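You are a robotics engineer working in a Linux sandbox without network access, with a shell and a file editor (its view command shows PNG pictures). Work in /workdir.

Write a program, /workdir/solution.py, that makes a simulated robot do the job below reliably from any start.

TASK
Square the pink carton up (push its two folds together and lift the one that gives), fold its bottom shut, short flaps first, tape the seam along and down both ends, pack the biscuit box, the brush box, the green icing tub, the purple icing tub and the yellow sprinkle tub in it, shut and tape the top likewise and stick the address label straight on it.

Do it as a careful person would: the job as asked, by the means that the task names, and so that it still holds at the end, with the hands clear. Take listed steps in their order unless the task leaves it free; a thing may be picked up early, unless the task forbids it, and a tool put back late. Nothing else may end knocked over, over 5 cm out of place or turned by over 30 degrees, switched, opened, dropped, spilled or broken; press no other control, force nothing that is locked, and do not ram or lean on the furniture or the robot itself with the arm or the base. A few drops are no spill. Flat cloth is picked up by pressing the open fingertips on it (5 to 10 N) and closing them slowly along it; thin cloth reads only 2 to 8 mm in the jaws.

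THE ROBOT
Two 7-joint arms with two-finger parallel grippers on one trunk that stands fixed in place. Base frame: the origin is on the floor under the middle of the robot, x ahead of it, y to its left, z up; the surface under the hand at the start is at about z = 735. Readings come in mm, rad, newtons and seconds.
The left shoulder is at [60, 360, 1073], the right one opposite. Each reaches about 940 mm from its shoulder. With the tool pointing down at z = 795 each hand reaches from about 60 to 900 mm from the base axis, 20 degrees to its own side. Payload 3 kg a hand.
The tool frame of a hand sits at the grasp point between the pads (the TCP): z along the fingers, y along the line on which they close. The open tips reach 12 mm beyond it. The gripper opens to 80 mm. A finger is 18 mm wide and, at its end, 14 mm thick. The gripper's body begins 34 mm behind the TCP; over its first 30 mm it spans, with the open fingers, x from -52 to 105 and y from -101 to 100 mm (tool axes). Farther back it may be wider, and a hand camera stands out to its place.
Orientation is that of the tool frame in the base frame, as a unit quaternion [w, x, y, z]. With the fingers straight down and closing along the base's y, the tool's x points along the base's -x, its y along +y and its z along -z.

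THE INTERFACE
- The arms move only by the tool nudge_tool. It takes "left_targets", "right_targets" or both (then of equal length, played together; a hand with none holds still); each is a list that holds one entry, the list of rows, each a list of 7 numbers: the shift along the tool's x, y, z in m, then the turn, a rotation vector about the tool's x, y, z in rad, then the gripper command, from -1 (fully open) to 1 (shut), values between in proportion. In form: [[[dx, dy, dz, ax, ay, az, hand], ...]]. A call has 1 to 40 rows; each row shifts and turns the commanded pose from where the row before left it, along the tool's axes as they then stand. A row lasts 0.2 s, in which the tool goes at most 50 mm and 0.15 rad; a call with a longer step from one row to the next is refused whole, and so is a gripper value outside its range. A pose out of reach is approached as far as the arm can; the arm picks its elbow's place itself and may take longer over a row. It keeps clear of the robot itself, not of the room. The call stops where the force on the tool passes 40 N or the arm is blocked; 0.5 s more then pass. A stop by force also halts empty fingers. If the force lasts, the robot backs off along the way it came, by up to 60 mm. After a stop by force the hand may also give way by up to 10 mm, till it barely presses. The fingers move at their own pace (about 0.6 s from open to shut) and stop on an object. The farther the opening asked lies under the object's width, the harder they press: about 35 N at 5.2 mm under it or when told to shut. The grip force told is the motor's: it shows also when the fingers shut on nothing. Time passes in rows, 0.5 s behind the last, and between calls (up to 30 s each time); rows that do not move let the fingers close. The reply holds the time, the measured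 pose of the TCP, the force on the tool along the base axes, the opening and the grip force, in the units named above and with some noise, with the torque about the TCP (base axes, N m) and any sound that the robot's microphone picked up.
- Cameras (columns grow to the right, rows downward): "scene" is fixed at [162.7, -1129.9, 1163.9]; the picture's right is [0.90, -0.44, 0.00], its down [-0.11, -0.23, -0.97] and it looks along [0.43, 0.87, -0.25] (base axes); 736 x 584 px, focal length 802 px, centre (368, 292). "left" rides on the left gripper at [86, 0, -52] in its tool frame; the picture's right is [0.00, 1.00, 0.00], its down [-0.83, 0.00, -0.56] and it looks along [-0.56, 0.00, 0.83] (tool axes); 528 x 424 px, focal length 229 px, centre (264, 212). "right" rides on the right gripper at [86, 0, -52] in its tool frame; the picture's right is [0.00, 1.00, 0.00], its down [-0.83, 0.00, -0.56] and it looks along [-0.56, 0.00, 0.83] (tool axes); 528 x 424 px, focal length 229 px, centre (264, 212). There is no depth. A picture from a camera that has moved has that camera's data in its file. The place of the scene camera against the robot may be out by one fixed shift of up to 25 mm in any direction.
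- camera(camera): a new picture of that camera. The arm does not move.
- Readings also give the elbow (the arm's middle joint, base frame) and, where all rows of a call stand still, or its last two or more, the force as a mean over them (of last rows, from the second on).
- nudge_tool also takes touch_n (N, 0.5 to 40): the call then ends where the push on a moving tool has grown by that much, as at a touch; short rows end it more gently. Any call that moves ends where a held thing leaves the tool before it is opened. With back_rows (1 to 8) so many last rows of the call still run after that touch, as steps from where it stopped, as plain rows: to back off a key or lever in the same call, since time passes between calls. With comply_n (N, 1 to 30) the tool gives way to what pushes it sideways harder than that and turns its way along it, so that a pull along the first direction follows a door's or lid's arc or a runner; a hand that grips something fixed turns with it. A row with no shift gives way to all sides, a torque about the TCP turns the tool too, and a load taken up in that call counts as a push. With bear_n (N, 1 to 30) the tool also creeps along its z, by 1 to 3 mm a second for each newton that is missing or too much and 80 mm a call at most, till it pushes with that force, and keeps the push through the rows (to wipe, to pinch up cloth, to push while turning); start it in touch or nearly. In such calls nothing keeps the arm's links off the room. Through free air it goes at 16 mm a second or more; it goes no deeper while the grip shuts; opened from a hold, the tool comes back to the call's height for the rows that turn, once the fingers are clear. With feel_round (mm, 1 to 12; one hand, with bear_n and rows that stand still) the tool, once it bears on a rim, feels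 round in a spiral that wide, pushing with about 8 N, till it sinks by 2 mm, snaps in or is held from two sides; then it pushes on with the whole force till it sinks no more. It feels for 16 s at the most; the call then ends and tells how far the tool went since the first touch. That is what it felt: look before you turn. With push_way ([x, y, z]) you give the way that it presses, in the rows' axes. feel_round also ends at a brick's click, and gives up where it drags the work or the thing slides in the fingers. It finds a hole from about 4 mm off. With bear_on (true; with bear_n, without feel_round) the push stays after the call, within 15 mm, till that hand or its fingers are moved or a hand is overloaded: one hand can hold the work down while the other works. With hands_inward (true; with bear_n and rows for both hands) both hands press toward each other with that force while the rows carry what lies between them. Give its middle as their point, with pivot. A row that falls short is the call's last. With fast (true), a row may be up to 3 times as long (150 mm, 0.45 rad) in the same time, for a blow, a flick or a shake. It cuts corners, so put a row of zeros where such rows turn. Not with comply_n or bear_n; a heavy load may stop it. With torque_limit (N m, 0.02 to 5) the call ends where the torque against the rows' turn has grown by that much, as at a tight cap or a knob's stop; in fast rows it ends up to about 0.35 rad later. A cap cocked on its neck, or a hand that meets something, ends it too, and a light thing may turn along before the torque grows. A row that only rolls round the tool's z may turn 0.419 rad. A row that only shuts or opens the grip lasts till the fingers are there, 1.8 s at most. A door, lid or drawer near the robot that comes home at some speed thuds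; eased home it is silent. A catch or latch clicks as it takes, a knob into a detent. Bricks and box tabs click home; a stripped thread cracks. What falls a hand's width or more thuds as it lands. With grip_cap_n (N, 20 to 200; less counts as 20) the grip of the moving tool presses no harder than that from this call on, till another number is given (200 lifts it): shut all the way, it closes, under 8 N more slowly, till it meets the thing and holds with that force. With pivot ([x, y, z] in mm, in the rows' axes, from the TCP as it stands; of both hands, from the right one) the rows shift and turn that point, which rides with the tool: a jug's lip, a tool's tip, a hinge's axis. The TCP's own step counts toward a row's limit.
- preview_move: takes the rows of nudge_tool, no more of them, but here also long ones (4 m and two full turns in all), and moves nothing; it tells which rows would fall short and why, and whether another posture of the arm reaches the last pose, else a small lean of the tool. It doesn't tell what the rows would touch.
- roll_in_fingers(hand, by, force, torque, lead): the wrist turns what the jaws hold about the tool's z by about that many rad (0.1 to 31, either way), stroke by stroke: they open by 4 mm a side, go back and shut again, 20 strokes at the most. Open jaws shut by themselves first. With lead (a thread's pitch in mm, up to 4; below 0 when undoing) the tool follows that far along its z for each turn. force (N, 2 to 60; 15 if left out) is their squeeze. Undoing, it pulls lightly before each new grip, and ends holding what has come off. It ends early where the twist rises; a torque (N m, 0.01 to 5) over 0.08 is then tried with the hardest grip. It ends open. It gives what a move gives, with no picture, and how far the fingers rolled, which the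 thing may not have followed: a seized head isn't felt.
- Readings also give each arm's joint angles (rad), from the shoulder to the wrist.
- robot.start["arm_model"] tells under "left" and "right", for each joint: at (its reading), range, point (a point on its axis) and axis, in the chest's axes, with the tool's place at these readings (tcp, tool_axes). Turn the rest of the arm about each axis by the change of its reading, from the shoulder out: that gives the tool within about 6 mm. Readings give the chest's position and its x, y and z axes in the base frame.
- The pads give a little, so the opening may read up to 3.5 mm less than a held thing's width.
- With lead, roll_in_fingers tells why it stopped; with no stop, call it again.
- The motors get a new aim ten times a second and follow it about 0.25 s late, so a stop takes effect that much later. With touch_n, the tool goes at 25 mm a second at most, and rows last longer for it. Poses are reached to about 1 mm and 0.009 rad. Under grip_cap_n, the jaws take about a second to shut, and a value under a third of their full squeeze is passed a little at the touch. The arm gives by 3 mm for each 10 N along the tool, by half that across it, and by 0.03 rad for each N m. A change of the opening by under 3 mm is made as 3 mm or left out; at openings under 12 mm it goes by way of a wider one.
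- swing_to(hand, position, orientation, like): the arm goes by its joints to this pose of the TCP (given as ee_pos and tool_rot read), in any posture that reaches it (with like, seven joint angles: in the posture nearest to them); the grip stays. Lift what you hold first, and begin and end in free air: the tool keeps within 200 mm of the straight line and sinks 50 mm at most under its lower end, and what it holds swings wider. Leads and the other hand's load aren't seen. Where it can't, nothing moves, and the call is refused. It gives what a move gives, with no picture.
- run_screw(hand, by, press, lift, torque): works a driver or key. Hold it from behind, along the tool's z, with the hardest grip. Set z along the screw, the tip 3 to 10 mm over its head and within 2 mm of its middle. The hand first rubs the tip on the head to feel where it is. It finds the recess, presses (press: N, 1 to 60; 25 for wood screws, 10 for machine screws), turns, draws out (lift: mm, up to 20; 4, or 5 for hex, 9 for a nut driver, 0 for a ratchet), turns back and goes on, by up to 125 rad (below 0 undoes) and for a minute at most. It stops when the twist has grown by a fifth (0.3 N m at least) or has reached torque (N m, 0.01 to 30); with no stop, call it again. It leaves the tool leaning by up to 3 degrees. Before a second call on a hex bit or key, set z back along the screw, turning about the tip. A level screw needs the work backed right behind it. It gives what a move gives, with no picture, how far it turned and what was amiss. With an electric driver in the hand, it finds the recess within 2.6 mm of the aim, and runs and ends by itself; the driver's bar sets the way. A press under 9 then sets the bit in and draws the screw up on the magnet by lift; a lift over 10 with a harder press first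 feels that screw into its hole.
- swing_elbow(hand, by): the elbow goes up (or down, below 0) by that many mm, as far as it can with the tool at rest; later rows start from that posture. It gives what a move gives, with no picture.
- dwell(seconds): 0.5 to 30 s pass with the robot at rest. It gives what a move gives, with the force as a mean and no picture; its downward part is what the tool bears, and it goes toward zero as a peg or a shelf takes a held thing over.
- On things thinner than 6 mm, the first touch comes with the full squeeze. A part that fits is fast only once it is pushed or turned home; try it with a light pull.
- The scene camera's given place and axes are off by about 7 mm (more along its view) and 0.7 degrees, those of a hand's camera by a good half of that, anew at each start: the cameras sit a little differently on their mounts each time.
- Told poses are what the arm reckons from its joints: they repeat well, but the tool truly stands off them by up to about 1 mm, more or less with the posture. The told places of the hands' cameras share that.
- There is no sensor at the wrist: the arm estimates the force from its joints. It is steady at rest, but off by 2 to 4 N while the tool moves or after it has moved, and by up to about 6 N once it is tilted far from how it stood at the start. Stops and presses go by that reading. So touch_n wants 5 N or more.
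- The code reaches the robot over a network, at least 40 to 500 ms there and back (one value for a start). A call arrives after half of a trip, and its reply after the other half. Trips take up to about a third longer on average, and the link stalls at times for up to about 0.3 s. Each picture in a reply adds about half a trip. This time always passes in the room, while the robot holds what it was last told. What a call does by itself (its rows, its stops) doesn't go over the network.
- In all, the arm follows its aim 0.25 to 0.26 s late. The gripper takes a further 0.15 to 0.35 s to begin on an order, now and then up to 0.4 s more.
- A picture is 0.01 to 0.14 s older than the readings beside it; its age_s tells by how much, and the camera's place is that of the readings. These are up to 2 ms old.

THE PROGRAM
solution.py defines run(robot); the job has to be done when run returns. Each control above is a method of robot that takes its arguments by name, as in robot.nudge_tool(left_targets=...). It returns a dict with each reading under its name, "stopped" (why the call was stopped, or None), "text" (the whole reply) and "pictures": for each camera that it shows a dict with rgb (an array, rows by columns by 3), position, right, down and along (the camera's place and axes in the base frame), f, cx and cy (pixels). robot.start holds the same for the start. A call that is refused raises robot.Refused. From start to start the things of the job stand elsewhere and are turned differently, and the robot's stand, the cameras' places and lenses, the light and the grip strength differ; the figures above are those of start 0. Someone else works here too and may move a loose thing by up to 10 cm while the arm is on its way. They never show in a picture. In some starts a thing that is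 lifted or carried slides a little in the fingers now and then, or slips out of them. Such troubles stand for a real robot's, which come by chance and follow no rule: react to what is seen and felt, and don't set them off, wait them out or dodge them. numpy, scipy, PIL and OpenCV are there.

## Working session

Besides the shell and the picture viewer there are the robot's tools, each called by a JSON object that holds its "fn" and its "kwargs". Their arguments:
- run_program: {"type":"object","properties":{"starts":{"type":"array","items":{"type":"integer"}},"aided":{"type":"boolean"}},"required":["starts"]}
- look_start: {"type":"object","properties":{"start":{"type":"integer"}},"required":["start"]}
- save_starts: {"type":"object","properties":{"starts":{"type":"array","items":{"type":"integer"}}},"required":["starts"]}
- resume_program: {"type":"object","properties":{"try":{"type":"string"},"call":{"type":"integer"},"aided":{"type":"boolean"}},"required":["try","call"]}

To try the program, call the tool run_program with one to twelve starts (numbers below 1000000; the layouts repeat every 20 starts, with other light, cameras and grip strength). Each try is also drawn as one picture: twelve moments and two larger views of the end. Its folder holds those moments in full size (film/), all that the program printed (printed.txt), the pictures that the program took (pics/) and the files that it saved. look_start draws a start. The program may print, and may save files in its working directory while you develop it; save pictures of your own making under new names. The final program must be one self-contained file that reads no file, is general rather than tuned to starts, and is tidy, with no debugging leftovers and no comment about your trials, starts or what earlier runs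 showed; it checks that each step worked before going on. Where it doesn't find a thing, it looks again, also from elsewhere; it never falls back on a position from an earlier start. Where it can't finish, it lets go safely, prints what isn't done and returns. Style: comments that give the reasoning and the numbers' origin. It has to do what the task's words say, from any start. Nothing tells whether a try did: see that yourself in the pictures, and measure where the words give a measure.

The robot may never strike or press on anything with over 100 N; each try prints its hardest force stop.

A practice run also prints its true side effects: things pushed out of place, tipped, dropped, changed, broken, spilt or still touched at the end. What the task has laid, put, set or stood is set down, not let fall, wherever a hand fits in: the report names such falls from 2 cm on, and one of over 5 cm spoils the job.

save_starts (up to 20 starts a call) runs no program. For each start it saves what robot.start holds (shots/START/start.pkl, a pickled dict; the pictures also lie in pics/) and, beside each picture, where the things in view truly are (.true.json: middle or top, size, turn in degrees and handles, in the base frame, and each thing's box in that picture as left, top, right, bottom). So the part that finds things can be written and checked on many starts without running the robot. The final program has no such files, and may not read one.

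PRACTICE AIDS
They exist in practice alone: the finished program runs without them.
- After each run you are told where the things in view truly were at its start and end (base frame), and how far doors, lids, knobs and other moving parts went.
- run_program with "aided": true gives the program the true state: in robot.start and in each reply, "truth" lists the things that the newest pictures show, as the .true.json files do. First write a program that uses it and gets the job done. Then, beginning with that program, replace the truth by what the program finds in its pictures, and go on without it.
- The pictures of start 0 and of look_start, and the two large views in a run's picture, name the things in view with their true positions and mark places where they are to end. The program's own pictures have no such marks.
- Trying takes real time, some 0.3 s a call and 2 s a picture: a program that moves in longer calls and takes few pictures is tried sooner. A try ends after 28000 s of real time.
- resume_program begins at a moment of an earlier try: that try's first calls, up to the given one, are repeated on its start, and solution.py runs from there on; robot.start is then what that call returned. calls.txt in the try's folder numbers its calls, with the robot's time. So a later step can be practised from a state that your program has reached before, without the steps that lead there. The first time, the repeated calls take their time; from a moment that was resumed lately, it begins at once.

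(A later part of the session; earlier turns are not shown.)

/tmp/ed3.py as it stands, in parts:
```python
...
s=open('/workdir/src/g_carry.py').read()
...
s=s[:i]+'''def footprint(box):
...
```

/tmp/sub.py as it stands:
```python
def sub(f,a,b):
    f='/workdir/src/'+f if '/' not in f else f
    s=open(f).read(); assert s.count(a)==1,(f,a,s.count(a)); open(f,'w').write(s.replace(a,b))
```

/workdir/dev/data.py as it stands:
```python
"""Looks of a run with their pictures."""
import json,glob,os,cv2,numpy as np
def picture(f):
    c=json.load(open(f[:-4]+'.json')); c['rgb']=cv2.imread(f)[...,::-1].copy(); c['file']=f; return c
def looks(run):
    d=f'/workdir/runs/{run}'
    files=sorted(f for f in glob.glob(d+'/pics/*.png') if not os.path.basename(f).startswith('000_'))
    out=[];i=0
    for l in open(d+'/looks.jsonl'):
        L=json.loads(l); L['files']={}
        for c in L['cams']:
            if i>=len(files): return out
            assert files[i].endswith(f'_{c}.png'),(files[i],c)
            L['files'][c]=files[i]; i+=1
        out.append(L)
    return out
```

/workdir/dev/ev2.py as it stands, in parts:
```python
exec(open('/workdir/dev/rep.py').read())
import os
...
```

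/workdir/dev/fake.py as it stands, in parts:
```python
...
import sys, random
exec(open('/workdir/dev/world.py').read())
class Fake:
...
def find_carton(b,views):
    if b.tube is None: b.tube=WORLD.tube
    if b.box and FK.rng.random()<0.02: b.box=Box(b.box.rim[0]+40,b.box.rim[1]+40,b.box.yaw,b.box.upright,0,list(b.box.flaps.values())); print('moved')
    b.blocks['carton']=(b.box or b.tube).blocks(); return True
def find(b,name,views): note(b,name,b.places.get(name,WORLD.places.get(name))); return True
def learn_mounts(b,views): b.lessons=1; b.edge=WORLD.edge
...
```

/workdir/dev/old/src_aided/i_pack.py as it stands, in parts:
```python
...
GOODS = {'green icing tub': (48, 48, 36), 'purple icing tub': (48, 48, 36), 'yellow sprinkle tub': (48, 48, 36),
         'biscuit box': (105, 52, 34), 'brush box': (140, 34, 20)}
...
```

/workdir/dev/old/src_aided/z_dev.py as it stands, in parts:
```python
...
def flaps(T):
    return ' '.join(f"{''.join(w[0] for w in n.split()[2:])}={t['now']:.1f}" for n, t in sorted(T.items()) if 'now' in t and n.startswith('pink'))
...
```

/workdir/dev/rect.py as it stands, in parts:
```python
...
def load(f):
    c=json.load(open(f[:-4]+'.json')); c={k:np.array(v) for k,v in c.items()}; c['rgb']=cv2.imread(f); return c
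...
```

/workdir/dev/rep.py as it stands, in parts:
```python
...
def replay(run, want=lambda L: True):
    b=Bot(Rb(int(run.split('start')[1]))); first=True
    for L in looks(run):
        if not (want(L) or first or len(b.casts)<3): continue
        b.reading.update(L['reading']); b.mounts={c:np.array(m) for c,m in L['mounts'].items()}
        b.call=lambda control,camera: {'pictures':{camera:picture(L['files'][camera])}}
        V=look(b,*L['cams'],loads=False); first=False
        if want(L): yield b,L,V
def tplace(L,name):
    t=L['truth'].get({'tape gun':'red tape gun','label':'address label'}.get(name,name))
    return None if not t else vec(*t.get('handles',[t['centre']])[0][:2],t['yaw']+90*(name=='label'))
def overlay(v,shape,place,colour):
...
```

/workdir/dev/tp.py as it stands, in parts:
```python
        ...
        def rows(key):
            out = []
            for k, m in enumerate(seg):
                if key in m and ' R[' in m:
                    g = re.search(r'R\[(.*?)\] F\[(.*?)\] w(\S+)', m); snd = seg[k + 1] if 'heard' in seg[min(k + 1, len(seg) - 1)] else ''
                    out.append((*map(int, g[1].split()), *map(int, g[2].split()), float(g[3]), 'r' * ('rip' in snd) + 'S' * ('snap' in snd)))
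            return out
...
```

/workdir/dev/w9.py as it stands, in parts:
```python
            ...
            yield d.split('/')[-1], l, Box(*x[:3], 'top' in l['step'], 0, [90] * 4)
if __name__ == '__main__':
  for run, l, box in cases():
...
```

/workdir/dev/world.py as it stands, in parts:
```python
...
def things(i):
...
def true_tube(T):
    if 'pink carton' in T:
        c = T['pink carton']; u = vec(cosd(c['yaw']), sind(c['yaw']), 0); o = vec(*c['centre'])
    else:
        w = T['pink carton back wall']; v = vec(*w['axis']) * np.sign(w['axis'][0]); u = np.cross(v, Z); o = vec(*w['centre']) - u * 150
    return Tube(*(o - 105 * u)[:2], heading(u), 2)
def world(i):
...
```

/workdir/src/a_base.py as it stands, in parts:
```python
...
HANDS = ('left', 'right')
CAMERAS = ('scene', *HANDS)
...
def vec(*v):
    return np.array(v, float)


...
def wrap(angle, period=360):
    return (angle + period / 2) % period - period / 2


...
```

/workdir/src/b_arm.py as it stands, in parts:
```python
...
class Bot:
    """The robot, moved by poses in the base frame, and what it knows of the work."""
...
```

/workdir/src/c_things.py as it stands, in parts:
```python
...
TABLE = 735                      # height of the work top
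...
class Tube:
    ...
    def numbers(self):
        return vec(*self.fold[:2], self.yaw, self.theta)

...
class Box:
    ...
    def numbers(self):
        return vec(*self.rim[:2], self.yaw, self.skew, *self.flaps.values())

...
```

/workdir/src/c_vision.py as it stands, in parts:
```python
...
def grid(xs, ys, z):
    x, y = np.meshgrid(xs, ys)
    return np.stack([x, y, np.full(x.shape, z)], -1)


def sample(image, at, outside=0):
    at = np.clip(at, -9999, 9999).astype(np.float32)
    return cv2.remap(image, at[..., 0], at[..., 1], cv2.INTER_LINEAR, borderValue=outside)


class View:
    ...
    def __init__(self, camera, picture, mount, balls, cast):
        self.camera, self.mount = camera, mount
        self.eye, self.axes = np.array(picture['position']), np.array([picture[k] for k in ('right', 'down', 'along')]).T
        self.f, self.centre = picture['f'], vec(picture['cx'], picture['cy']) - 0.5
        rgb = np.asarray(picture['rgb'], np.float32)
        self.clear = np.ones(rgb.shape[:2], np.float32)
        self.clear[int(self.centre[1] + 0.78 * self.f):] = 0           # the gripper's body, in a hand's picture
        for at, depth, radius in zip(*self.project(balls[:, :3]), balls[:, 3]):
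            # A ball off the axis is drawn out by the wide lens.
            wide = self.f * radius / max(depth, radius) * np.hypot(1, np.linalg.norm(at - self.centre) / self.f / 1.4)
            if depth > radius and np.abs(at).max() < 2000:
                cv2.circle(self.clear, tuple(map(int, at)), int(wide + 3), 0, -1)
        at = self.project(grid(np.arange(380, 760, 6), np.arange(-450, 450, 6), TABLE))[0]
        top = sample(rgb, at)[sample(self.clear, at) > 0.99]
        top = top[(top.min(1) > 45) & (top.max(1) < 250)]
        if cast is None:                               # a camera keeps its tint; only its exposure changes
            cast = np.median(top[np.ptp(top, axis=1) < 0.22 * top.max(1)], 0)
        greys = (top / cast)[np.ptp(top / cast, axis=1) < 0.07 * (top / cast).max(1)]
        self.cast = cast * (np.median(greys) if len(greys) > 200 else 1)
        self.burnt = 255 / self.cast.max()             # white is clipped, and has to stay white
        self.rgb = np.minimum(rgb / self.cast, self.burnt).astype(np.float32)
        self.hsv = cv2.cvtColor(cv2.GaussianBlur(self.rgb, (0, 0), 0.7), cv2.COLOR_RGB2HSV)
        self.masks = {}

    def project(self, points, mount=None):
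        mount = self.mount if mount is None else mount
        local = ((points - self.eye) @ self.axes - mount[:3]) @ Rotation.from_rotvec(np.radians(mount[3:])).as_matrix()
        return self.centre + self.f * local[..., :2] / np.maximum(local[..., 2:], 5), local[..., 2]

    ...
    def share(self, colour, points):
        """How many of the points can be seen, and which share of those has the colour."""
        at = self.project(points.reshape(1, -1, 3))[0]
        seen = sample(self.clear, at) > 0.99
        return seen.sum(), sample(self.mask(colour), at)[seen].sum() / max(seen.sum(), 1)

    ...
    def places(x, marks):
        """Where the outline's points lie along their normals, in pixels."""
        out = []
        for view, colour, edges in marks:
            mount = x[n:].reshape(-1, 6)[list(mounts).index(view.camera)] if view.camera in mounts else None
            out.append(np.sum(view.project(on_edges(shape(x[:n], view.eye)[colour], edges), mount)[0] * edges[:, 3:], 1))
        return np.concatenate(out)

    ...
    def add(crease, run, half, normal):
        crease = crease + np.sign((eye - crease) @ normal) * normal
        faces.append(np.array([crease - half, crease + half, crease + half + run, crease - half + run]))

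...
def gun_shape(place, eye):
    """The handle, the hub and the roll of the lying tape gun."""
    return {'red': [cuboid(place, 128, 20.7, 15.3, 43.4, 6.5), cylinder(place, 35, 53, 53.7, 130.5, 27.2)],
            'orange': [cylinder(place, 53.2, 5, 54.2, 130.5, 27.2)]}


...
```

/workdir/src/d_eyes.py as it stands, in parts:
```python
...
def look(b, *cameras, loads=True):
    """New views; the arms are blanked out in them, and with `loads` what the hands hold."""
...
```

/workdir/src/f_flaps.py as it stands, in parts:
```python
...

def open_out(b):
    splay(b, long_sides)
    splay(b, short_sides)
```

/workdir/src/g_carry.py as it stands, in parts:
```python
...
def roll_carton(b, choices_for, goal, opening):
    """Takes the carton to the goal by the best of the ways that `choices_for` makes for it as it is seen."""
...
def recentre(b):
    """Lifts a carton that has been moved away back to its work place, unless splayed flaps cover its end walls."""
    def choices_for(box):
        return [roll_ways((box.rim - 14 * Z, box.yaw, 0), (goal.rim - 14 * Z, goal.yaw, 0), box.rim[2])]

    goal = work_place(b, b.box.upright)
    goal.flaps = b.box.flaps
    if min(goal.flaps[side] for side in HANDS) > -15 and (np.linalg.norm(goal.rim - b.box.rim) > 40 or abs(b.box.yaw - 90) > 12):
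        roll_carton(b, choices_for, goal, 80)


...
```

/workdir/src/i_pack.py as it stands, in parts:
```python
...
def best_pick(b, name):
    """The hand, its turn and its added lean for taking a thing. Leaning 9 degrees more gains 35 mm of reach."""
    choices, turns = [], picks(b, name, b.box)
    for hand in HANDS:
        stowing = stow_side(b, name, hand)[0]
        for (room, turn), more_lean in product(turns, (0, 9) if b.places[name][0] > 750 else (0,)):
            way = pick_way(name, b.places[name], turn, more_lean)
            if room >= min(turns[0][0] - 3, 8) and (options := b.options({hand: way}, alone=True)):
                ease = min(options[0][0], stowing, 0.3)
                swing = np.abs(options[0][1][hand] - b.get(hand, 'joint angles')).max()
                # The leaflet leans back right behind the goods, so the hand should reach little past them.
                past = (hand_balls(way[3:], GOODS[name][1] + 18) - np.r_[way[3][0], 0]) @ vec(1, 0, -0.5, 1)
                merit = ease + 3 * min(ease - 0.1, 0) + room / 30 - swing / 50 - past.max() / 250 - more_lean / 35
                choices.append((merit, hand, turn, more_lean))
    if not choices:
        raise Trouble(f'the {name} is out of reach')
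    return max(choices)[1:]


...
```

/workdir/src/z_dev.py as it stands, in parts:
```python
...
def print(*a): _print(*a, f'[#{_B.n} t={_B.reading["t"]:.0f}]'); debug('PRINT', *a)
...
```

```bash
cd /workdir && grep -c "recentre" runs/078*/log.txt | grep -v ":0"; grep -A3 -m5 "roll_carton<recentre" runs/078_start135/log.txt | cut -c1-170 | head -12; for r in runs/078*; do echo -n "${r: -3} "; grep -B1 "===== opening" $r/log.txt | head -1 | cut -c1-60; done; cat > /tmp/a6.py <<'E'
exec(open('/workdir/dev/rep.py').read())
ims=[]
for b,L,V in replay('078_start136', lambda L: L['n']<14):
    for v in V:
        im=overlay(v,None,None,'pink'); ims.append(cv2.resize(im,(800,320))); print(L['n'],L['kind'],v.camera,v.cast)
ims=ims[:7]+[ims[0]*0]
cv2.imwrite('/tmp/o.png',np.vstack([np.hstack(ims[i:i+2]) for i in range(0,8,2)]))
E
python3 /tmp/a6.py; head -24 runs/078_start136/log.txt | cut -c1-250
```

```text
runs/078_start135/log.txt:5
#554 1095s roll_carton<recentre L[451  34 826] F[-1  2 -2] w79.8 R[ 483 -234  827] F[ 6 -1 -1] w79.6
#555 1097s roll_carton<recentre L[455  22 840] F[ 1 12 -4] w80.0 R[ 481 -220  840] F[  4 -12  -3] w79.8
#556 1100s roll_carton<recentre L[441  67 838] F[ 1 12 -4] w80.0 R[ 439 -176  838] F[  5 -13  -2] w79.8
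#557 1103s roll_carton<recentre L[439  80 827] F[ 0  2 -1] w79.8 R[ 440 -192  827] F[ 4 -1 -1] w79.6
#558 1105s roll_carton<recentre L[ 439  118 1040] F[ 0  3 -2] w79.8 R[ 440 -228 1040] F[ 4 -2 -2] w79.6
   #561 carton [440. -55.  89.   1.  75.  70.   9. -11.] 0.74/398 0.74/398 0.74/400 err [ 0.9 -0.4  0.3 -0.7] true [105.  83.   7.  -8.] 
   route right 1 -57
#562 1110s ready<begin L[ 480  300 1140] F[0 1 1] w79.8
130    #204 carton [514. -56.  89.   1.  -2.  -2.   2.  -2.] 0.8
131    #255 carton [568. -45.  90.   1.  -2.  -1.   1.   0.] 0.7
132    #211 carton [510. -56.  89.   2.   0.   0.   1.   1.] 0.8
133    #208 carton [475. -55.  90.   1.  -3.  -1.   0.  -1.] 0.7
134    #285 carton [411. -87.  90.   1.  -1.  -1.   1.  -0.] 0.8
135    #215 carton [455. -46.  90.   0.  -2.  -1.   2.  -2.] 0.7
136 137    #358 carton [572. -55.  89.   1.   0.  -1.   1.   0.] 0.8
138    #219 carton [441. -76.  89.   1.  -1.  -1.   1.   1.] 0.8
139    #220 carton [442. -35.  89.   1.  -1.  -1.   1.  -0.] 0.8
141    #217 carton [411.  -6.  89.   1.  -1.  -1.   0.  -0.] 0.8
146    #214 carton [423. -55.  89.   2.  -0.  -1.   2.  -1.] 0.8
5 survey scene [139.3 138.8 134.9]
5 survey left [144.4 137.6 157.4]
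5 survey right [168.2 166.4 160.6]
9 survey left [144.4 137.6 157.4]
9 survey right [149.9 148.3 143.1]
13 survey left [144.4 137.6 157.4]
13 survey right [170.7 169.  163. ]
===== finding the things 0 0.0 cpu 0
#1 1s ready<rest L[ 480  299 1140] F[0 1 0] w79.9
#2 3s ready<rest R[ 480 -300 1140] F[ 0 -2 -2] w79.9
   #5 carton [ 519.  171. -100.   11.] 0.35/174 err [-1.9 -8.6  0.2  8.5] true [] 
#6 7s ready<survey L[ 469  184 1040] F[-1  2  0] w79.9
#7 9s ready<survey R[ 469 -195 1040] F[ 0 -1 -2] w79.9
#10 14s ready<survey L[ 579  185 1010] F[-1  1  0] w79.9
#11 17s ready<survey R[ 579 -195 1010] F[0 0 0] w79.9
   mounts {'scene': array([0., 0., 0., 0., 0., 0.]), 'left': array([0., 0., 0., 0., 0., 0.]), 'right': array([0., 0., 0., 0., 0., 0.])} 0.55/687
PRINT While finding the things: the pictures of the carton do not agree.
#14 21s ready<rest L[ 480  300 1140] F[0 1 0] w79.9
#15 23s ready<rest R[ 480 -300 1140] F[ 0 -1  0] w79.9
   #18 carton [ 519.  171. -100.   11.] 0.35/177 0.35/177 0.35/177 0.35/175 err [-1.8 -8.4  0.2  8.5] true [] 
#19 27s ready<survey L[ 469  184 1040] F[-1  1 -1] w79.9
#20 30s ready<survey R[ 469 -195 1040] F[0 0 0] w79.9
#23 34s ready<survey L[ 579  185 1010] F[-1  1  0] w79.9
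#24 37s ready<survey R[ 579 -195 1010] F[ 0  0 -1] w79.9
   mounts {'scene': array([0., 0., 0., 0., 0., 0.]), 'left': array([0., 0., 0., 0., 0., 0.]), 'right': array([0., 0., 0., 0., 0., 0.])} 0.55/680
PRINT While finding the things: the pictures of the carton do not agree.
#27 41s ready<rest L[ 480  300 1140] F[0 1 0] w79.9
#28 43s ready<rest R[ 479 -300 1140] F[ 1  1 -1] w79.9
   #31 carton [ 519.  171. -100.   11.] 0.35/176 0.35/176 0.35/176 0.35/177 err [-2.  -8.6  0.2  8.7] true [] 
#32 48s ready<survey L[ 469  184 1040] F[ 0  1 -1] w79.9
#33 50s ready<survey R[ 469 -196 1039] F[ 0  0 -1] w79.9
```

View /tmp/o.png

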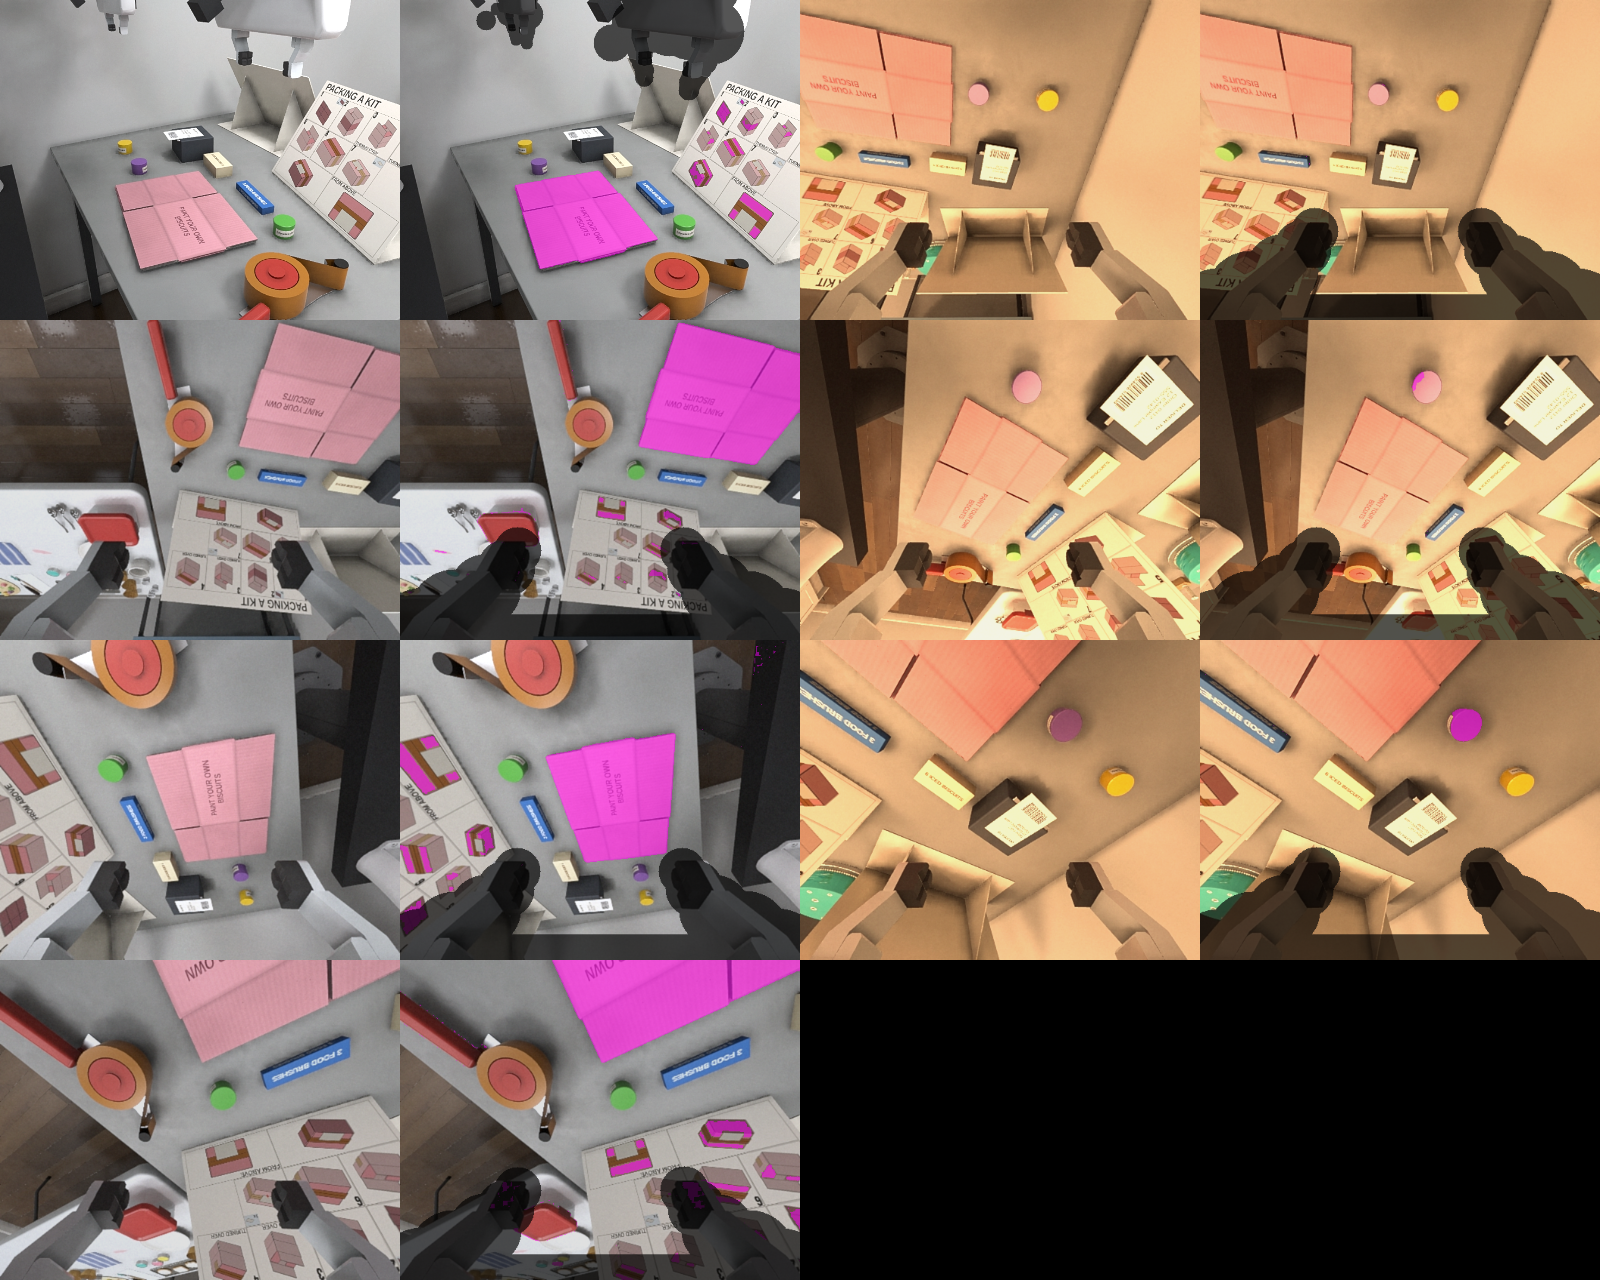

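```bash
cd /workdir && cat dev/data.py; cat > /tmp/a11.py <<'E'
exec(open('/workdir/dev/rep.py').read())
np.set_printoptions(precision=2)
seen=set(); rows=[]
for run in sorted(glob.glob('/workdir/runs/07[3-8]_*'))[::-1]:
    n=run.split('start')[1]
    if n in seen: continue
    seen.add(n); run=run.split('/')[-1]
    try: b,L,V=next(replay(run,lambda L:len(L['cams'])==3))
    except Exception as e: continue
    for v in V:
        rgb=np.asarray(picture(L['files'][v.camera])['rgb'],np.float32)
        at=v.project(grid(np.arange(380, 760, 6), np.arange(-450, 450, 6), TABLE))[0]
        top=sample(rgb,at)[sample(v.clear,at)>0.99]; top=top[(top.min(1)>45)&(top.max(1)<250)]
        g=np.log(top); tint=g@vec(-.5,1,-.5); sel=np.abs(tint)<0.08; c=np.median(top[sel],0); lc=np.log(c); lo=np.log(v.cast)
        rows.append((lc[0]-lc[2],lc@vec(-.5,1,-.5),lo[0]-lo[2],lo@vec(-.5,1,-.5),sel.mean(),c[1]/v.cast[1],int(n),CAMERAS.index(v.camera)))
R=np.array(rows); print(len(R)); print(np.percentile(R[:,:6],[0,2,10,50,90,98,100],axis=0)); print(R[(np.abs(R[:,0]-R[:,2])>0.012)|(np.abs(R[:,1]-R[:,3])>0.012)|(np.abs(R[:,0])>.2)])
E
python3 /tmp/a11.py
```

```text
"""Looks of a run with their pictures."""
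import json,glob,os,cv2,numpy as np
def picture(f):
    c=json.load(open(f[:-4]+'.json')); c['rgb']=cv2.imread(f)[...,::-1].copy(); c['file']=f; return c
def looks(run):
    d=f'/workdir/runs/{run}'
    files=sorted(f for f in glob.glob(d+'/pics/*.png') if not os.path.basename(f).startswith('000_'))
    out=[];i=0
    for l in open(d+'/looks.jsonl'):
        L=json.loads(l); L['files']={}
        for c in L['cams']:
            if i>=len(files): return out
            assert files[i].endswith(f'_{c}.png'),(files[i],c)
            L['files'][c]=files[i]; i+=1
        out.append(L)
    return out
156
[[-0.19 -0.05 -0.17 -0.09  0.53  0.96]
 [-0.1  -0.02 -0.1  -0.02  0.56  0.96]
 [-0.05 -0.01 -0.05 -0.    0.57  0.97]
 [ 0.03  0.01  0.03  0.01  0.63  0.99]
 [ 0.12  0.03  0.12  0.03  0.85  1.  ]
 [ 0.18  0.04  0.17  0.04  0.91  1.  ]
 [ 0.51  0.04  0.21  0.04  0.95  1.07]]
[[  0.51  -0.05  -0.09  -0.09   0.89   1.07 136.     1.  ]
 [ -0.19   0.04  -0.17  -0.     0.6    1.   131.     1.  ]
 [  0.02  -0.     0.03   0.     0.72   0.99 129.     1.  ]
 [  0.22   0.02   0.21   0.02   0.7    0.99 117.     0.  ]
 [  0.2    0.03   0.19   0.03   0.57   0.98 117.     2.  ]
 [  0.08   0.01   0.07   0.01   0.61   0.97   9.     0.  ]
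 [  0.02   0.04   0.03   0.04   0.86   0.98   9.     1.  ]
 [ -0.05   0.02  -0.04   0.02   0.6    0.97   2.     2.  ]
 [  0.08  -0.01   0.09   0.     0.6    0.96  19.     0.  ]
 [  0.07   0.02   0.08   0.03   0.56   0.98   1.     0.  ]]
```

```bash
cd /workdir && cat > /tmp/e.py <<'E'
exec(open('/tmp/sub.py').read())
sub('c_vision.py', """        if cast is None:                               # a camera keeps its tint; only its exposure changes
            cast = np.median(top[np.ptp(top, axis=1) < 0.22 * top.max(1)], 0)
        greys = (top / cast)[np.ptp(top / cast, axis=1) < 0.07 * (top / cast).max(1)]
        self.cast = cast * (np.median(greys) if len(greys) > 200 else 1)
""", """
        def greys(cast):
            return (top / cast)[np.ptp(top / cast, axis=1) < 0.07 * (top / cast).max(1)]

        if cast is None:                               # a camera keeps its tint; only its exposure changes
            # Tints are warm or cold, so green lies about midway between red and blue: that leaves out the pink.
            plain = top[np.abs(np.log(top) @ vec(-0.5, 1, -0.5)) < 0.12]
            cast = np.median(plain / plain[:, 1:2], 0)
            cast = cast * np.median(greys(cast), 0)
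        self.cast = cast * (np.median(greys(cast)) if len(greys(cast)) > 200 else 1)
""")
sub('i_pack.py', "(0, 9) if b.places[name][0] > 750 else (0,)", "(0, 8, 16) if b.places[name][0] > 750 else (0,)")
sub('i_pack.py', "Leaning 9 degrees more gains 35 mm of reach.", "Each degree of lean gains some 3 mm of reach.")
sub('g_carry.py', """    if min(goal.flaps[side] for side in HANDS) > -15 and (np.linalg.norm(goal.rim - b.box.rim) > 40 or abs(b.box.yaw - 90) > 12):
        roll_carton(b, choices_for, goal, 80)
""", """    astray = np.linalg.norm(goal.rim - b.box.rim) > 40 or abs(b.box.yaw - 90) > 12 or b.box.rim[0] < 425
    if astray and min(goal.flaps[side] for side in HANDS) > -15:
        roll_carton(b, choices_for, goal, 80)
""")
sub('f_flaps.py', """def open_out(b):
""", """def open_out(b):
    recentre(b)
""")
E
python3 /tmp/e.py; python3 /tmp/a11.py; cat > /tmp/a12.py <<'E'
exec(open('/workdir/dev/rep.py').read())
views=[]
for b,L,V in replay('078_start136', lambda L: L['n']<14):
    views+=V
    if len(views)==3: L0=L; print(find_carton(b,V), b.tube.numbers())
learn_mounts(b,views); print(b.mounts,b.tube.numbers(),true_tube(L0['truth']).numbers())
for name in (*GOODS,'tape gun','label'):
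    print(name,find(b,name,views) and b.places[name]-(tplace(L0,name) if tplace(L0,name) is not None else 0), [find(b,name,[v]) and b.places[name].round() for v in views if v.camera=='left'])
ims=[cv2.resize(overlay(v,None,None,c),(800,320)) for v,c in ((views[1],'pink'),(views[3],'cream'),(views[5],'white'),(views[3],'orange'))]
cv2.imwrite('/tmp/o.png',np.vstack([np.hstack(ims[i:i+2]) for i in range(0,4,2)]))
E
python3 /tmp/a12.py
```

```text
156
[[-0.19 -0.05 -0.18 -0.05  0.53  0.96]
 [-0.1  -0.02 -0.1  -0.01  0.56  0.96]
 [-0.05 -0.01 -0.05 -0.    0.57  0.97]
 [ 0.03  0.01  0.03  0.02  0.63  0.99]
 [ 0.12  0.03  0.12  0.03  0.85  1.  ]
 [ 0.18  0.04  0.18  0.04  0.91  1.  ]
 [ 0.51  0.04  0.52  0.05  0.95  1.  ]]
[[  0.51  -0.05   0.52  -0.05   0.89   1.   136.     1.  ]
 [  0.02  -0.     0.03   0.     0.72   0.99 129.     1.  ]
 [  0.07  -0.     0.05   0.01   0.57   0.97 125.     2.  ]
 [  0.22   0.02   0.21   0.02   0.7    1.   117.     0.  ]
 [  0.2    0.03   0.19   0.03   0.57   0.98 117.     2.  ]
 [ -0.07  -0.02  -0.06  -0.     0.57   0.97 108.     2.  ]
 [  0.08   0.01   0.06   0.02   0.61   0.97   9.     0.  ]
 [  0.     0.    -0.01   0.     0.53   0.99   2.     0.  ]
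 [  0.08  -0.01   0.09   0.     0.6    0.96  19.     0.  ]]
True [521.2 175.2 -99.9   9.8]Traceback (most recent call last):
  File "/tmp/a12.py", line 6, in <module>
    learn_mounts(b,views); print(b.mounts,b.tube.numbers(),true_tube(L0['truth']).numbers())
    ~~~~~~~~~~~~^^^^^^^^^
  File "<string>", line 179, in learn_mounts
Trouble: the pictures of the carton do not agree
```

View /tmp/o.png

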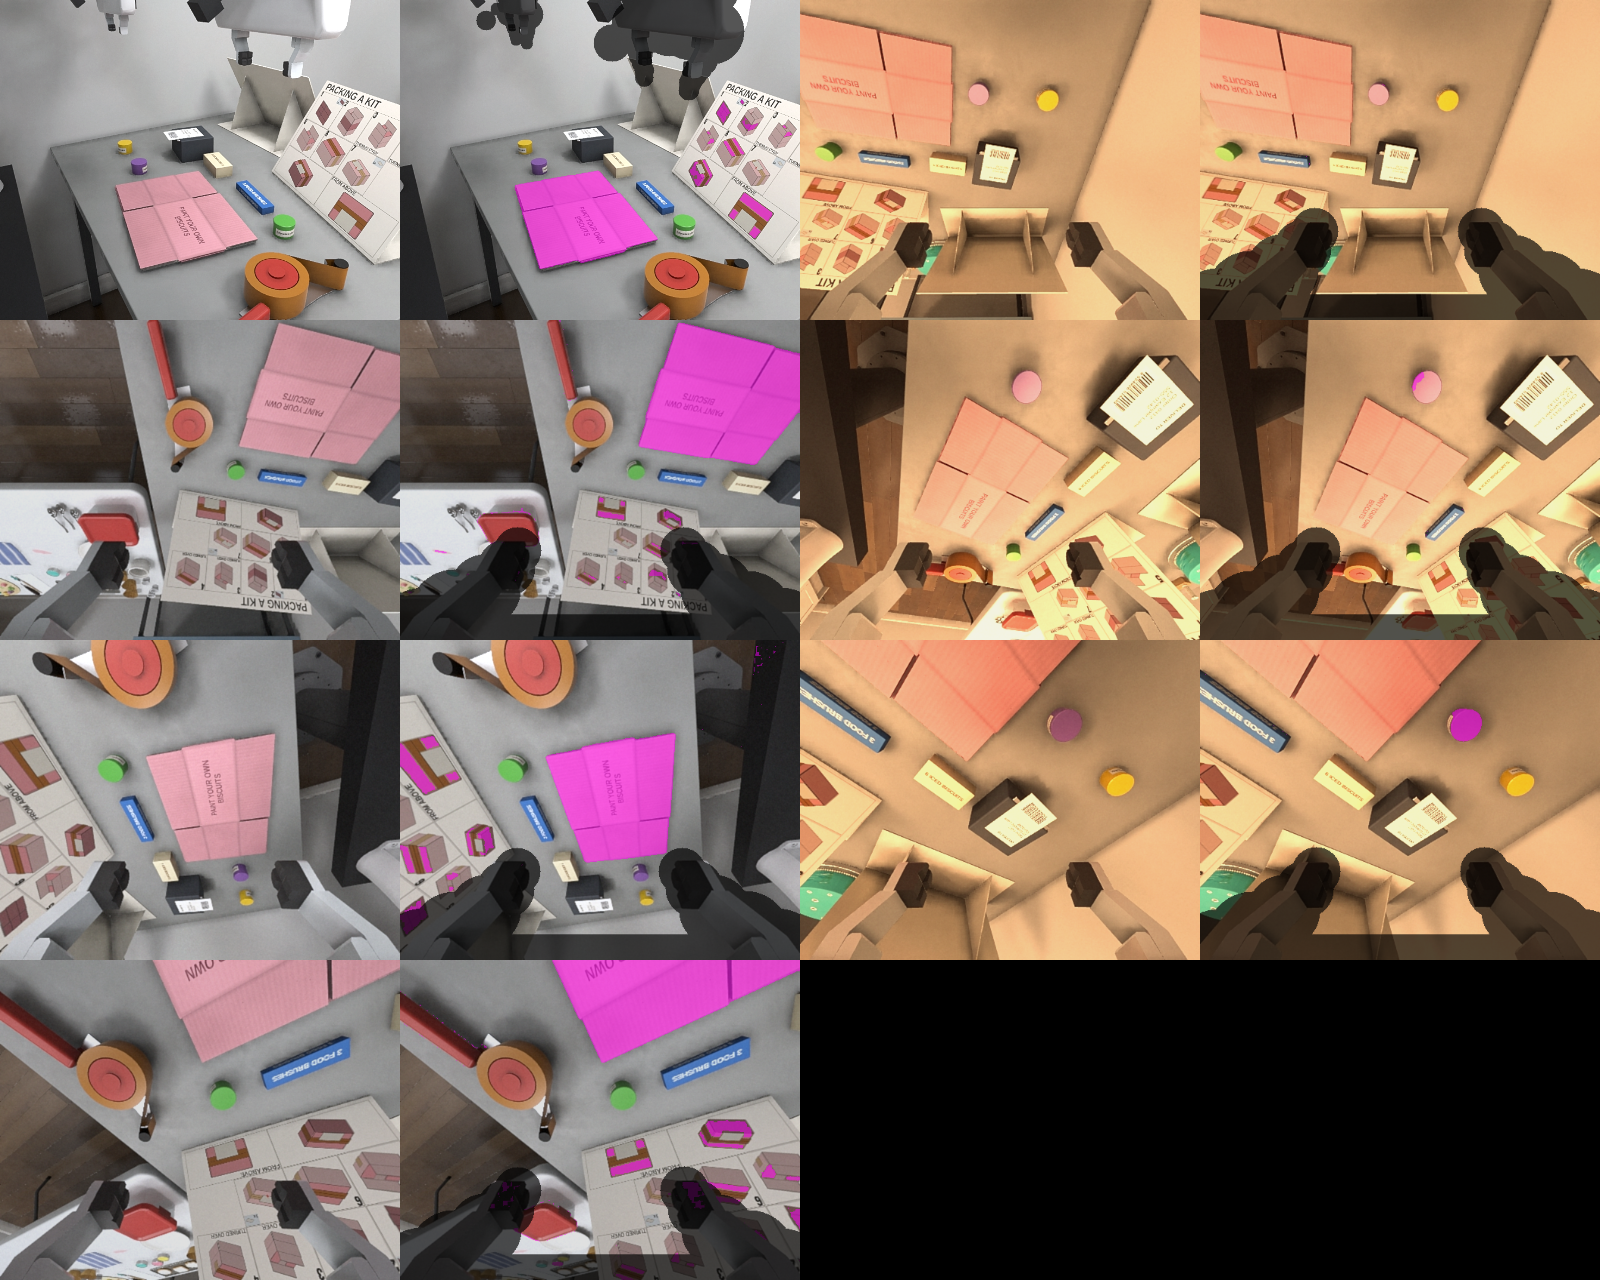

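```bash
cd /workdir && cat > /tmp/a12.py <<'E'
exec(open('/workdir/dev/rep.py').read())
views=[]
for b,L,V in replay('078_start136', lambda L: L['n']<14):
    views+=V
    if len(views)==3: L0=L; print(find_carton(b,V), b.tube.numbers())
ims=[cv2.resize(overlay(v,None,None,c),(700,280)) for v,c in ((views[1],'pink'),(views[3],'pink'),(views[5],'pink'),(views[3],'cream'))]
cv2.imwrite('/tmp/o.png',np.vstack([np.hstack(ims[i:i+2]) for i in range(0,4,2)]))
T=true_tube(L0['truth'])
for v in views:
    pts=T.fold+np.array([a*T.u+c*T.v for a in (40,100,160,250) for c in (-90,0,90)])+6*Z
    at=v.project(pts[None])[0]; h=sample(v.hsv,at)[0]; print(v.camera,v.cast,np.median(h[h[:,2]>0],0).round(2).tolist())
E
python3 /tmp/a12.py; grep -il "sodium\|tungsten\|warm" runs/078_start136/* 2>/dev/null; cat runs/078_start136/pics/000_left.json
```

```text
True [521.2 175.2 -99.9   9.8]
scene [138.9 139.2 135. ] [348.8900146484375, 0.28999999165534973, 1.409999966621399]
left [201.7 147.8 120.3] [340.8999938964844, 0.20000000298023224, 1.2599999904632568]
right [168.  166.6 160.8] [348.9200134277344, 0.28999999165534973, 1.3600000143051147]
left [212.8 155.9 126.9] [325.1700134277344, 0.11999999731779099, 1.190000057220459]
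right [149.6 148.4 143.2] [348.8900146484375, 0.28999999165534973, 1.440000057220459]
left [179.3 131.3 106.9] [340.67999267578125, 0.1899999976158142, 1.4199999570846558]
right [170.5 169.1 163.2] [348.19000244140625, 0.2800000011920929, 1.399999976158142]
{"position": [428.1, 325.5, 1104.2], "right": [-0.0006, 1.0, -0.0006], "down": [0.8262, 0.0008, 0.5633], "along": [0.5633, -0.0001, -0.8262], "f": 229.4, "cx": 264.0, "cy": 212.0, "age_s": 0.124}
```

View /tmp/o.png

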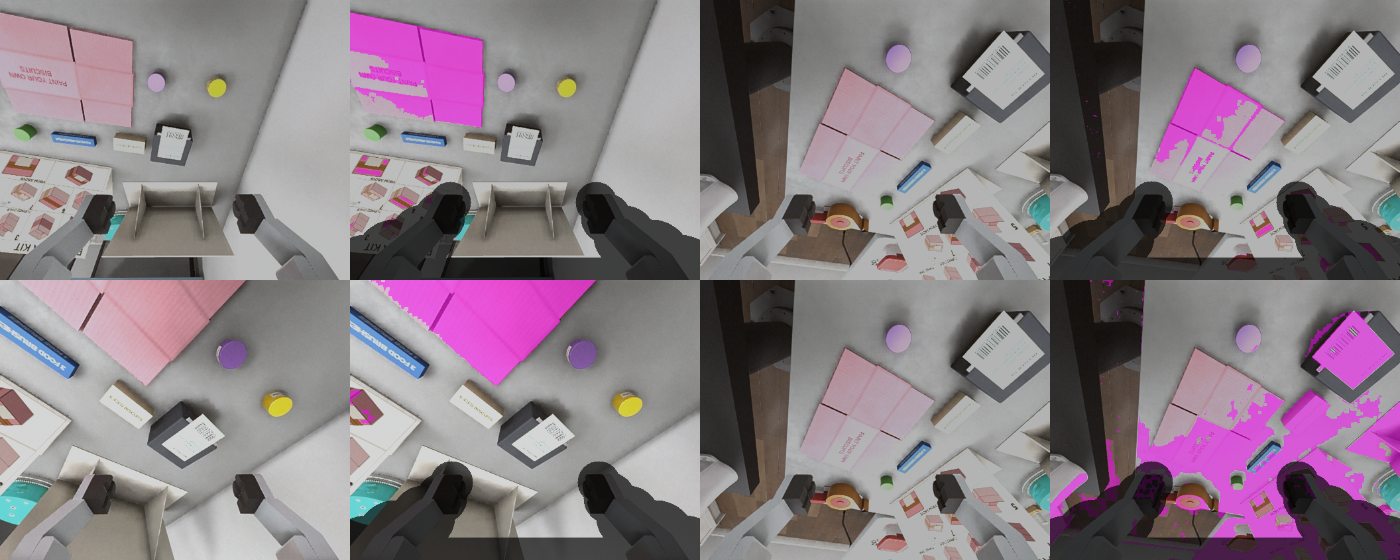

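{"fn": "save_starts", "kwargs": {"starts": [200,201,202,203,204,205,206,207,208,209,210,211,212,213,214,215,216,217,218,219]}}

```text
shots/200: start.pkl, pics/000_scene.true.json, pics/000_right.true.json, pics/000_left.true.json
shots/201: start.pkl, pics/000_scene.true.json, pics/000_right.true.json, pics/000_left.true.json
shots/202: start.pkl, pics/000_scene.true.json, pics/000_right.true.json, pics/000_left.true.json
shots/203: start.pkl, pics/000_scene.true.json, pics/000_right.true.json, pics/000_left.true.json
shots/204: start.pkl, pics/000_scene.true.json, pics/000_right.true.json, pics/000_left.true.json
shots/205: start.pkl, pics/000_scene.true.json, pics/000_right.true.json, pics/000_left.true.json
shots/206: start.pkl, pics/000_scene.true.json, pics/000_right.true.json, pics/000_left.true.json
shots/207: start.pkl, pics/000_scene.true.json, pics/000_right.true.json, pics/000_left.true.json
shots/208: start.pkl, pics/000_scene.true.json, pics/000_right.true.json, pics/000_left.true.json
shots/209: start.pkl, pics/000_scene.true.json, pics/000_right.true.json, pics/000_left.true.json
shots/210: start.pkl, pics/000_scene.true.json, pics/000_right.true.json, pics/000_left.true.json
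shots/211: start.pkl, pics/000_scene.true.json, pics/000_right.true.json, pics/000_left.true.json
shots/212: start.pkl, pics/000_scene.true.json, pics/000_right.true.json, pics/000_left.true.json
shots/213: start.pkl, pics/000_scene.true.json, pics/000_right.true.json, pics/000_left.true.json
shots/214: start.pkl, pics/000_scene.true.json, pics/000_right.true.json, pics/000_left.true.json
shots/215: start.pkl, pics/000_scene.true.json, pics/000_right.true.json, pics/000_left.true.json
shots/216: start.pkl, pics/000_scene.true.json, pics/000_right.true.json, pics/000_left.true.json
shots/217: start.pkl, pics/000_scene.true.json, pics/000_right.true.json, pics/000_left.true.json
shots/218: start.pkl, pics/000_scene.true.json, pics/000_right.true.json, pics/000_left.true.json
shots/219: start.pkl, pics/000_scene.true.json, pics/000_right.true.json, pics/000_left.true.json
```

{"fn": "save_starts", "kwargs": {"starts": [220,221,222,223,224,225,226,227,228,229,230,231,232,233,234,235,236,237,238,239]}}

```text
shots/220: start.pkl, pics/000_scene.true.json, pics/000_right.true.json, pics/000_left.true.json
shots/221: start.pkl, pics/000_scene.true.json, pics/000_right.true.json, pics/000_left.true.json
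shots/222: start.pkl, pics/000_scene.true.json, pics/000_right.true.json, pics/000_left.true.json
shots/223: start.pkl, pics/000_scene.true.json, pics/000_right.true.json, pics/000_left.true.json
shots/224: start.pkl, pics/000_scene.true.json, pics/000_right.true.json, pics/000_left.true.json
shots/225: start.pkl, pics/000_scene.true.json, pics/000_right.true.json, pics/000_left.true.json
shots/226: start.pkl, pics/000_scene.true.json, pics/000_right.true.json, pics/000_left.true.json
shots/227: start.pkl, pics/000_scene.true.json, pics/000_right.true.json, pics/000_left.true.json
shots/228: start.pkl, pics/000_scene.true.json, pics/000_right.true.json, pics/000_left.true.json
shots/229: start.pkl, pics/000_scene.true.json, pics/000_right.true.json, pics/000_left.true.json
shots/230: start.pkl, pics/000_scene.true.json, pics/000_right.true.json, pics/000_left.true.json
shots/231: start.pkl, pics/000_scene.true.json, pics/000_right.true.json, pics/000_left.true.json
shots/232: start.pkl, pics/000_scene.true.json, pics/000_right.true.json, pics/000_left.true.json
shots/233: start.pkl, pics/000_scene.true.json, pics/000_right.true.json, pics/000_left.true.json
shots/234: start.pkl, pics/000_scene.true.json, pics/000_right.true.json, pics/000_left.true.json
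shots/235: start.pkl, pics/000_scene.true.json, pics/000_right.true.json, pics/000_left.true.json
shots/236: start.pkl, pics/000_scene.true.json, pics/000_right.true.json, pics/000_left.true.json
shots/237: start.pkl, pics/000_scene.true.json, pics/000_right.true.json, pics/000_left.true.json
shots/238: start.pkl, pics/000_scene.true.json, pics/000_right.true.json, pics/000_left.true.json
shots/239: start.pkl, pics/000_scene.true.json, pics/000_right.true.json, pics/000_left.true.json
```

{"fn": "save_starts", "kwargs": {"starts": [240,241,242,243,244,245,246,247,248,249,250,251,252,253,254,255,256,257,258,259]}}

```text
shots/240: start.pkl, pics/000_scene.true.json, pics/000_right.true.json, pics/000_left.true.json
shots/241: start.pkl, pics/000_scene.true.json, pics/000_right.true.json, pics/000_left.true.json
shots/242: start.pkl, pics/000_scene.true.json, pics/000_right.true.json, pics/000_left.true.json
shots/243: start.pkl, pics/000_scene.true.json, pics/000_right.true.json, pics/000_left.true.json
shots/244: start.pkl, pics/000_scene.true.json, pics/000_right.true.json, pics/000_left.true.json
shots/245: start.pkl, pics/000_scene.true.json, pics/000_right.true.json, pics/000_left.true.json
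shots/246: start.pkl, pics/000_scene.true.json, pics/000_right.true.json, pics/000_left.true.json
shots/247: start.pkl, pics/000_scene.true.json, pics/000_right.true.json, pics/000_left.true.json
shots/248: start.pkl, pics/000_scene.true.json, pics/000_right.true.json, pics/000_left.true.json
shots/249: start.pkl, pics/000_scene.true.json, pics/000_right.true.json, pics/000_left.true.json
shots/250: start.pkl, pics/000_scene.true.json, pics/000_right.true.json, pics/000_left.true.json
shots/251: start.pkl, pics/000_scene.true.json, pics/000_right.true.json, pics/000_left.true.json
shots/252: start.pkl, pics/000_scene.true.json, pics/000_right.true.json, pics/000_left.true.json
shots/253: start.pkl, pics/000_scene.true.json, pics/000_right.true.json, pics/000_left.true.json
shots/254: start.pkl, pics/000_scene.true.json, pics/000_right.true.json, pics/000_left.true.json
shots/255: start.pkl, pics/000_scene.true.json, pics/000_right.true.json, pics/000_left.true.json
shots/256: start.pkl, pics/000_scene.true.json, pics/000_right.true.json, pics/000_left.true.json
shots/257: start.pkl, pics/000_scene.true.json, pics/000_right.true.json, pics/000_left.true.json
shots/258: start.pkl, pics/000_scene.true.json, pics/000_right.true.json, pics/000_left.true.json
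shots/259: start.pkl, pics/000_scene.true.json, pics/000_right.true.json, pics/000_left.true.json
```

{"fn": "save_starts", "kwargs": {"starts": [260,261,262,263,264,265,266,267,268,269,270,271,272,273,274,275,276,277,278,279]}}

```text
shots/260: start.pkl, pics/000_scene.true.json, pics/000_right.true.json, pics/000_left.true.json
shots/261: start.pkl, pics/000_scene.true.json, pics/000_right.true.json, pics/000_left.true.json
shots/262: start.pkl, pics/000_scene.true.json, pics/000_right.true.json, pics/000_left.true.json
shots/263: start.pkl, pics/000_scene.true.json, pics/000_right.true.json, pics/000_left.true.json
shots/264: start.pkl, pics/000_scene.true.json, pics/000_right.true.json, pics/000_left.true.json
shots/265: start.pkl, pics/000_scene.true.json, pics/000_right.true.json, pics/000_left.true.json
shots/266: start.pkl, pics/000_scene.true.json, pics/000_right.true.json, pics/000_left.true.json
shots/267: start.pkl, pics/000_scene.true.json, pics/000_right.true.json, pics/000_left.true.json
shots/268: start.pkl, pics/000_scene.true.json, pics/000_right.true.json, pics/000_left.true.json
shots/269: start.pkl, pics/000_scene.true.json, pics/000_right.true.json, pics/000_left.true.json
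shots/270: start.pkl, pics/000_scene.true.json, pics/000_right.true.json, pics/000_left.true.json
shots/271: start.pkl, pics/000_scene.true.json, pics/000_right.true.json, pics/000_left.true.json
shots/272: start.pkl, pics/000_scene.true.json, pics/000_right.true.json, pics/000_left.true.json
shots/273: start.pkl, pics/000_scene.true.json, pics/000_right.true.json, pics/000_left.true.json
shots/274: start.pkl, pics/000_scene.true.json, pics/000_right.true.json, pics/000_left.true.json
shots/275: start.pkl, pics/000_scene.true.json, pics/000_right.true.json, pics/000_left.true.json
shots/276: start.pkl, pics/000_scene.true.json, pics/000_right.true.json, pics/000_left.true.json
shots/277: start.pkl, pics/000_scene.true.json, pics/000_right.true.json, pics/000_left.true.json
shots/278: start.pkl, pics/000_scene.true.json, pics/000_right.true.json, pics/000_left.true.json
shots/279: start.pkl, pics/000_scene.true.json, pics/000_right.true.json, pics/000_left.true.json
```

```bash
cd /workdir; cat > /tmp/a13.py <<'E'
exec(open('/workdir/dev/world.py').read())
np.set_printoptions(precision=2)
class R2:
    def __init__(s,i): s.start=pickle.load(open(f'/workdir/shots/{i}/start.pkl','rb'))
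def start_views(i):
    b=Bot(R2(i)); b.call=lambda control,camera: {'pictures':b.robot.start['pictures']}; return b,look(b)
if __name__=='__main__':
  rows=[]
  for i in [*range(20),*range(200,280)]:
    b,V=start_views(i); T=true_tube(things(i%20))
    for v in V:
        pts=T.fold+np.array([a*T.u+c*T.v for a in np.arange(20,340,20) for c in np.arange(-100,101,20)])+6*Z
        at=v.project(pts[None])[0]; ok=sample(v.clear,at)[0]>0.99; h=sample(v.hsv,at)[0][ok]; lc=np.log(v.cast)
        if ok.sum()>20: rows.append((lc[0]-lc[2],lc@vec(-.5,1,-.5),v.cast[1],v.burnt,np.median(wrap(h[:,0]-343)),np.median(h[:,1]),v.share('pink',pts)[1],i,CAMERAS.index(v.camera)))
  R=np.array(rows); print(len(R)); print(np.percentile(R[:,:7],[0,2,10,50,90,98,100],axis=0)); print(R[(np.abs(R[:,0])>.22)|(R[:,6]<0.93)|(R[:,3]<1.25)])
E
python3 /tmp/a13.py
```

```text
289
[[ -0.3   -0.02 100.03   1.21 -27.2    0.08   0.25]
 [ -0.07  -0.02 115.17   1.31  -0.2    0.2    0.82]
 [ -0.04  -0.   131.3    1.42   4.07   0.25   0.94]
 [  0.03   0.02 154.48   1.63   5.56   0.28   1.  ]
 [  0.11   0.03 177.49   1.89   6.26   0.29   1.  ]
 [  0.19   0.04 191.59   2.2    6.64   0.3    1.  ]
 [  0.42   0.07 203.69   2.44   7.08   0.31   1.  ]]
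[[  0.04  -0.   156.51   1.59   5.35   0.28   0.9    0.     0.  ]
 [  0.07   0.03 158.98   1.59   6.4    0.29   0.82   1.     0.  ]
 [ -0.01   0.   109.82   2.32   5.65   0.29   0.57   2.     0.  ]
 [  0.03   0.03 117.14   2.18   5.11   0.29   0.89  11.     0.  ]
 [  0.04  -0.   123.03   2.03   5.9    0.29   0.9   12.     0.  ]
 [ -0.04   0.   129.41   1.94   6.14   0.28   0.73  17.     0.  ]
 [  0.03   0.01 134.09   1.89   5.92   0.29   0.93  18.     0.  ]
 [  0.06  -0.   203.69   1.21 -27.2    0.08   0.25 200.     1.  ]
 [  0.04   0.01 201.75   1.25 -12.55   0.12   0.62 205.     1.  ]
 [ -0.06   0.04 143.06   1.78   6.19   0.28   0.83 208.     0.  ]
 [ -0.01   0.02 149.5    1.71   5.06   0.29   0.9  209.     0.  ]
 [  0.03   0.02 138.06   1.85   5.34   0.27   0.93 211.     0.  ]
 [  0.04   0.04 121.81   2.09   4.95   0.29   0.88 214.     0.  ]
 [ -0.3    0.07 144.51   1.64   5.22   0.29   0.99 223.     0.  ]
 [  0.04  -0.02 106.44   2.3    6.22   0.3    0.79 225.     0.  ]
 [  0.26  -0.02 149.2    1.47   5.4    0.28   1.   232.     1.  ]
 [  0.01   0.02 142.76   1.79   6.02   0.29   0.9  233.     0.  ]
 [  0.16  -0.02 129.18   1.78   5.78   0.28   0.91 235.     0.  ]
 [  0.03   0.02 196.17   1.3   -1.25   0.19   0.92 236.     0.  ]
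 [ -0.     0.01 139.13   1.83   5.61   0.28   0.91 237.     0.  ]
 [  0.08  -0.   152.22   1.61   5.97   0.28   0.91 242.     0.  ]
 [  0.05   0.01 144.54   1.74   5.44   0.29   0.82 247.     0.  ]
 [  0.04   0.01 123.04   2.06   6.15   0.28   0.83 252.     0.  ]
 [  0.42   0.01 135.14   1.54   4.71   0.29   1.   255.     0.  ]
 [  0.08  -0.01 150.65   1.61   6.23   0.28   0.83 259.     0.  ]
 [  0.24   0.   129.18   1.75   4.77   0.29   0.97 262.     0.  ]
 [  0.     0.02 147.86   1.72   6.3    0.28   0.84 268.     0.  ]
 [  0.23   0.01 144.21   1.59   3.26   0.26   0.85 271.     0.  ]
 [ -0.     0.   137.91   1.85   6.24   0.29   0.89 275.     0.  ]]
```

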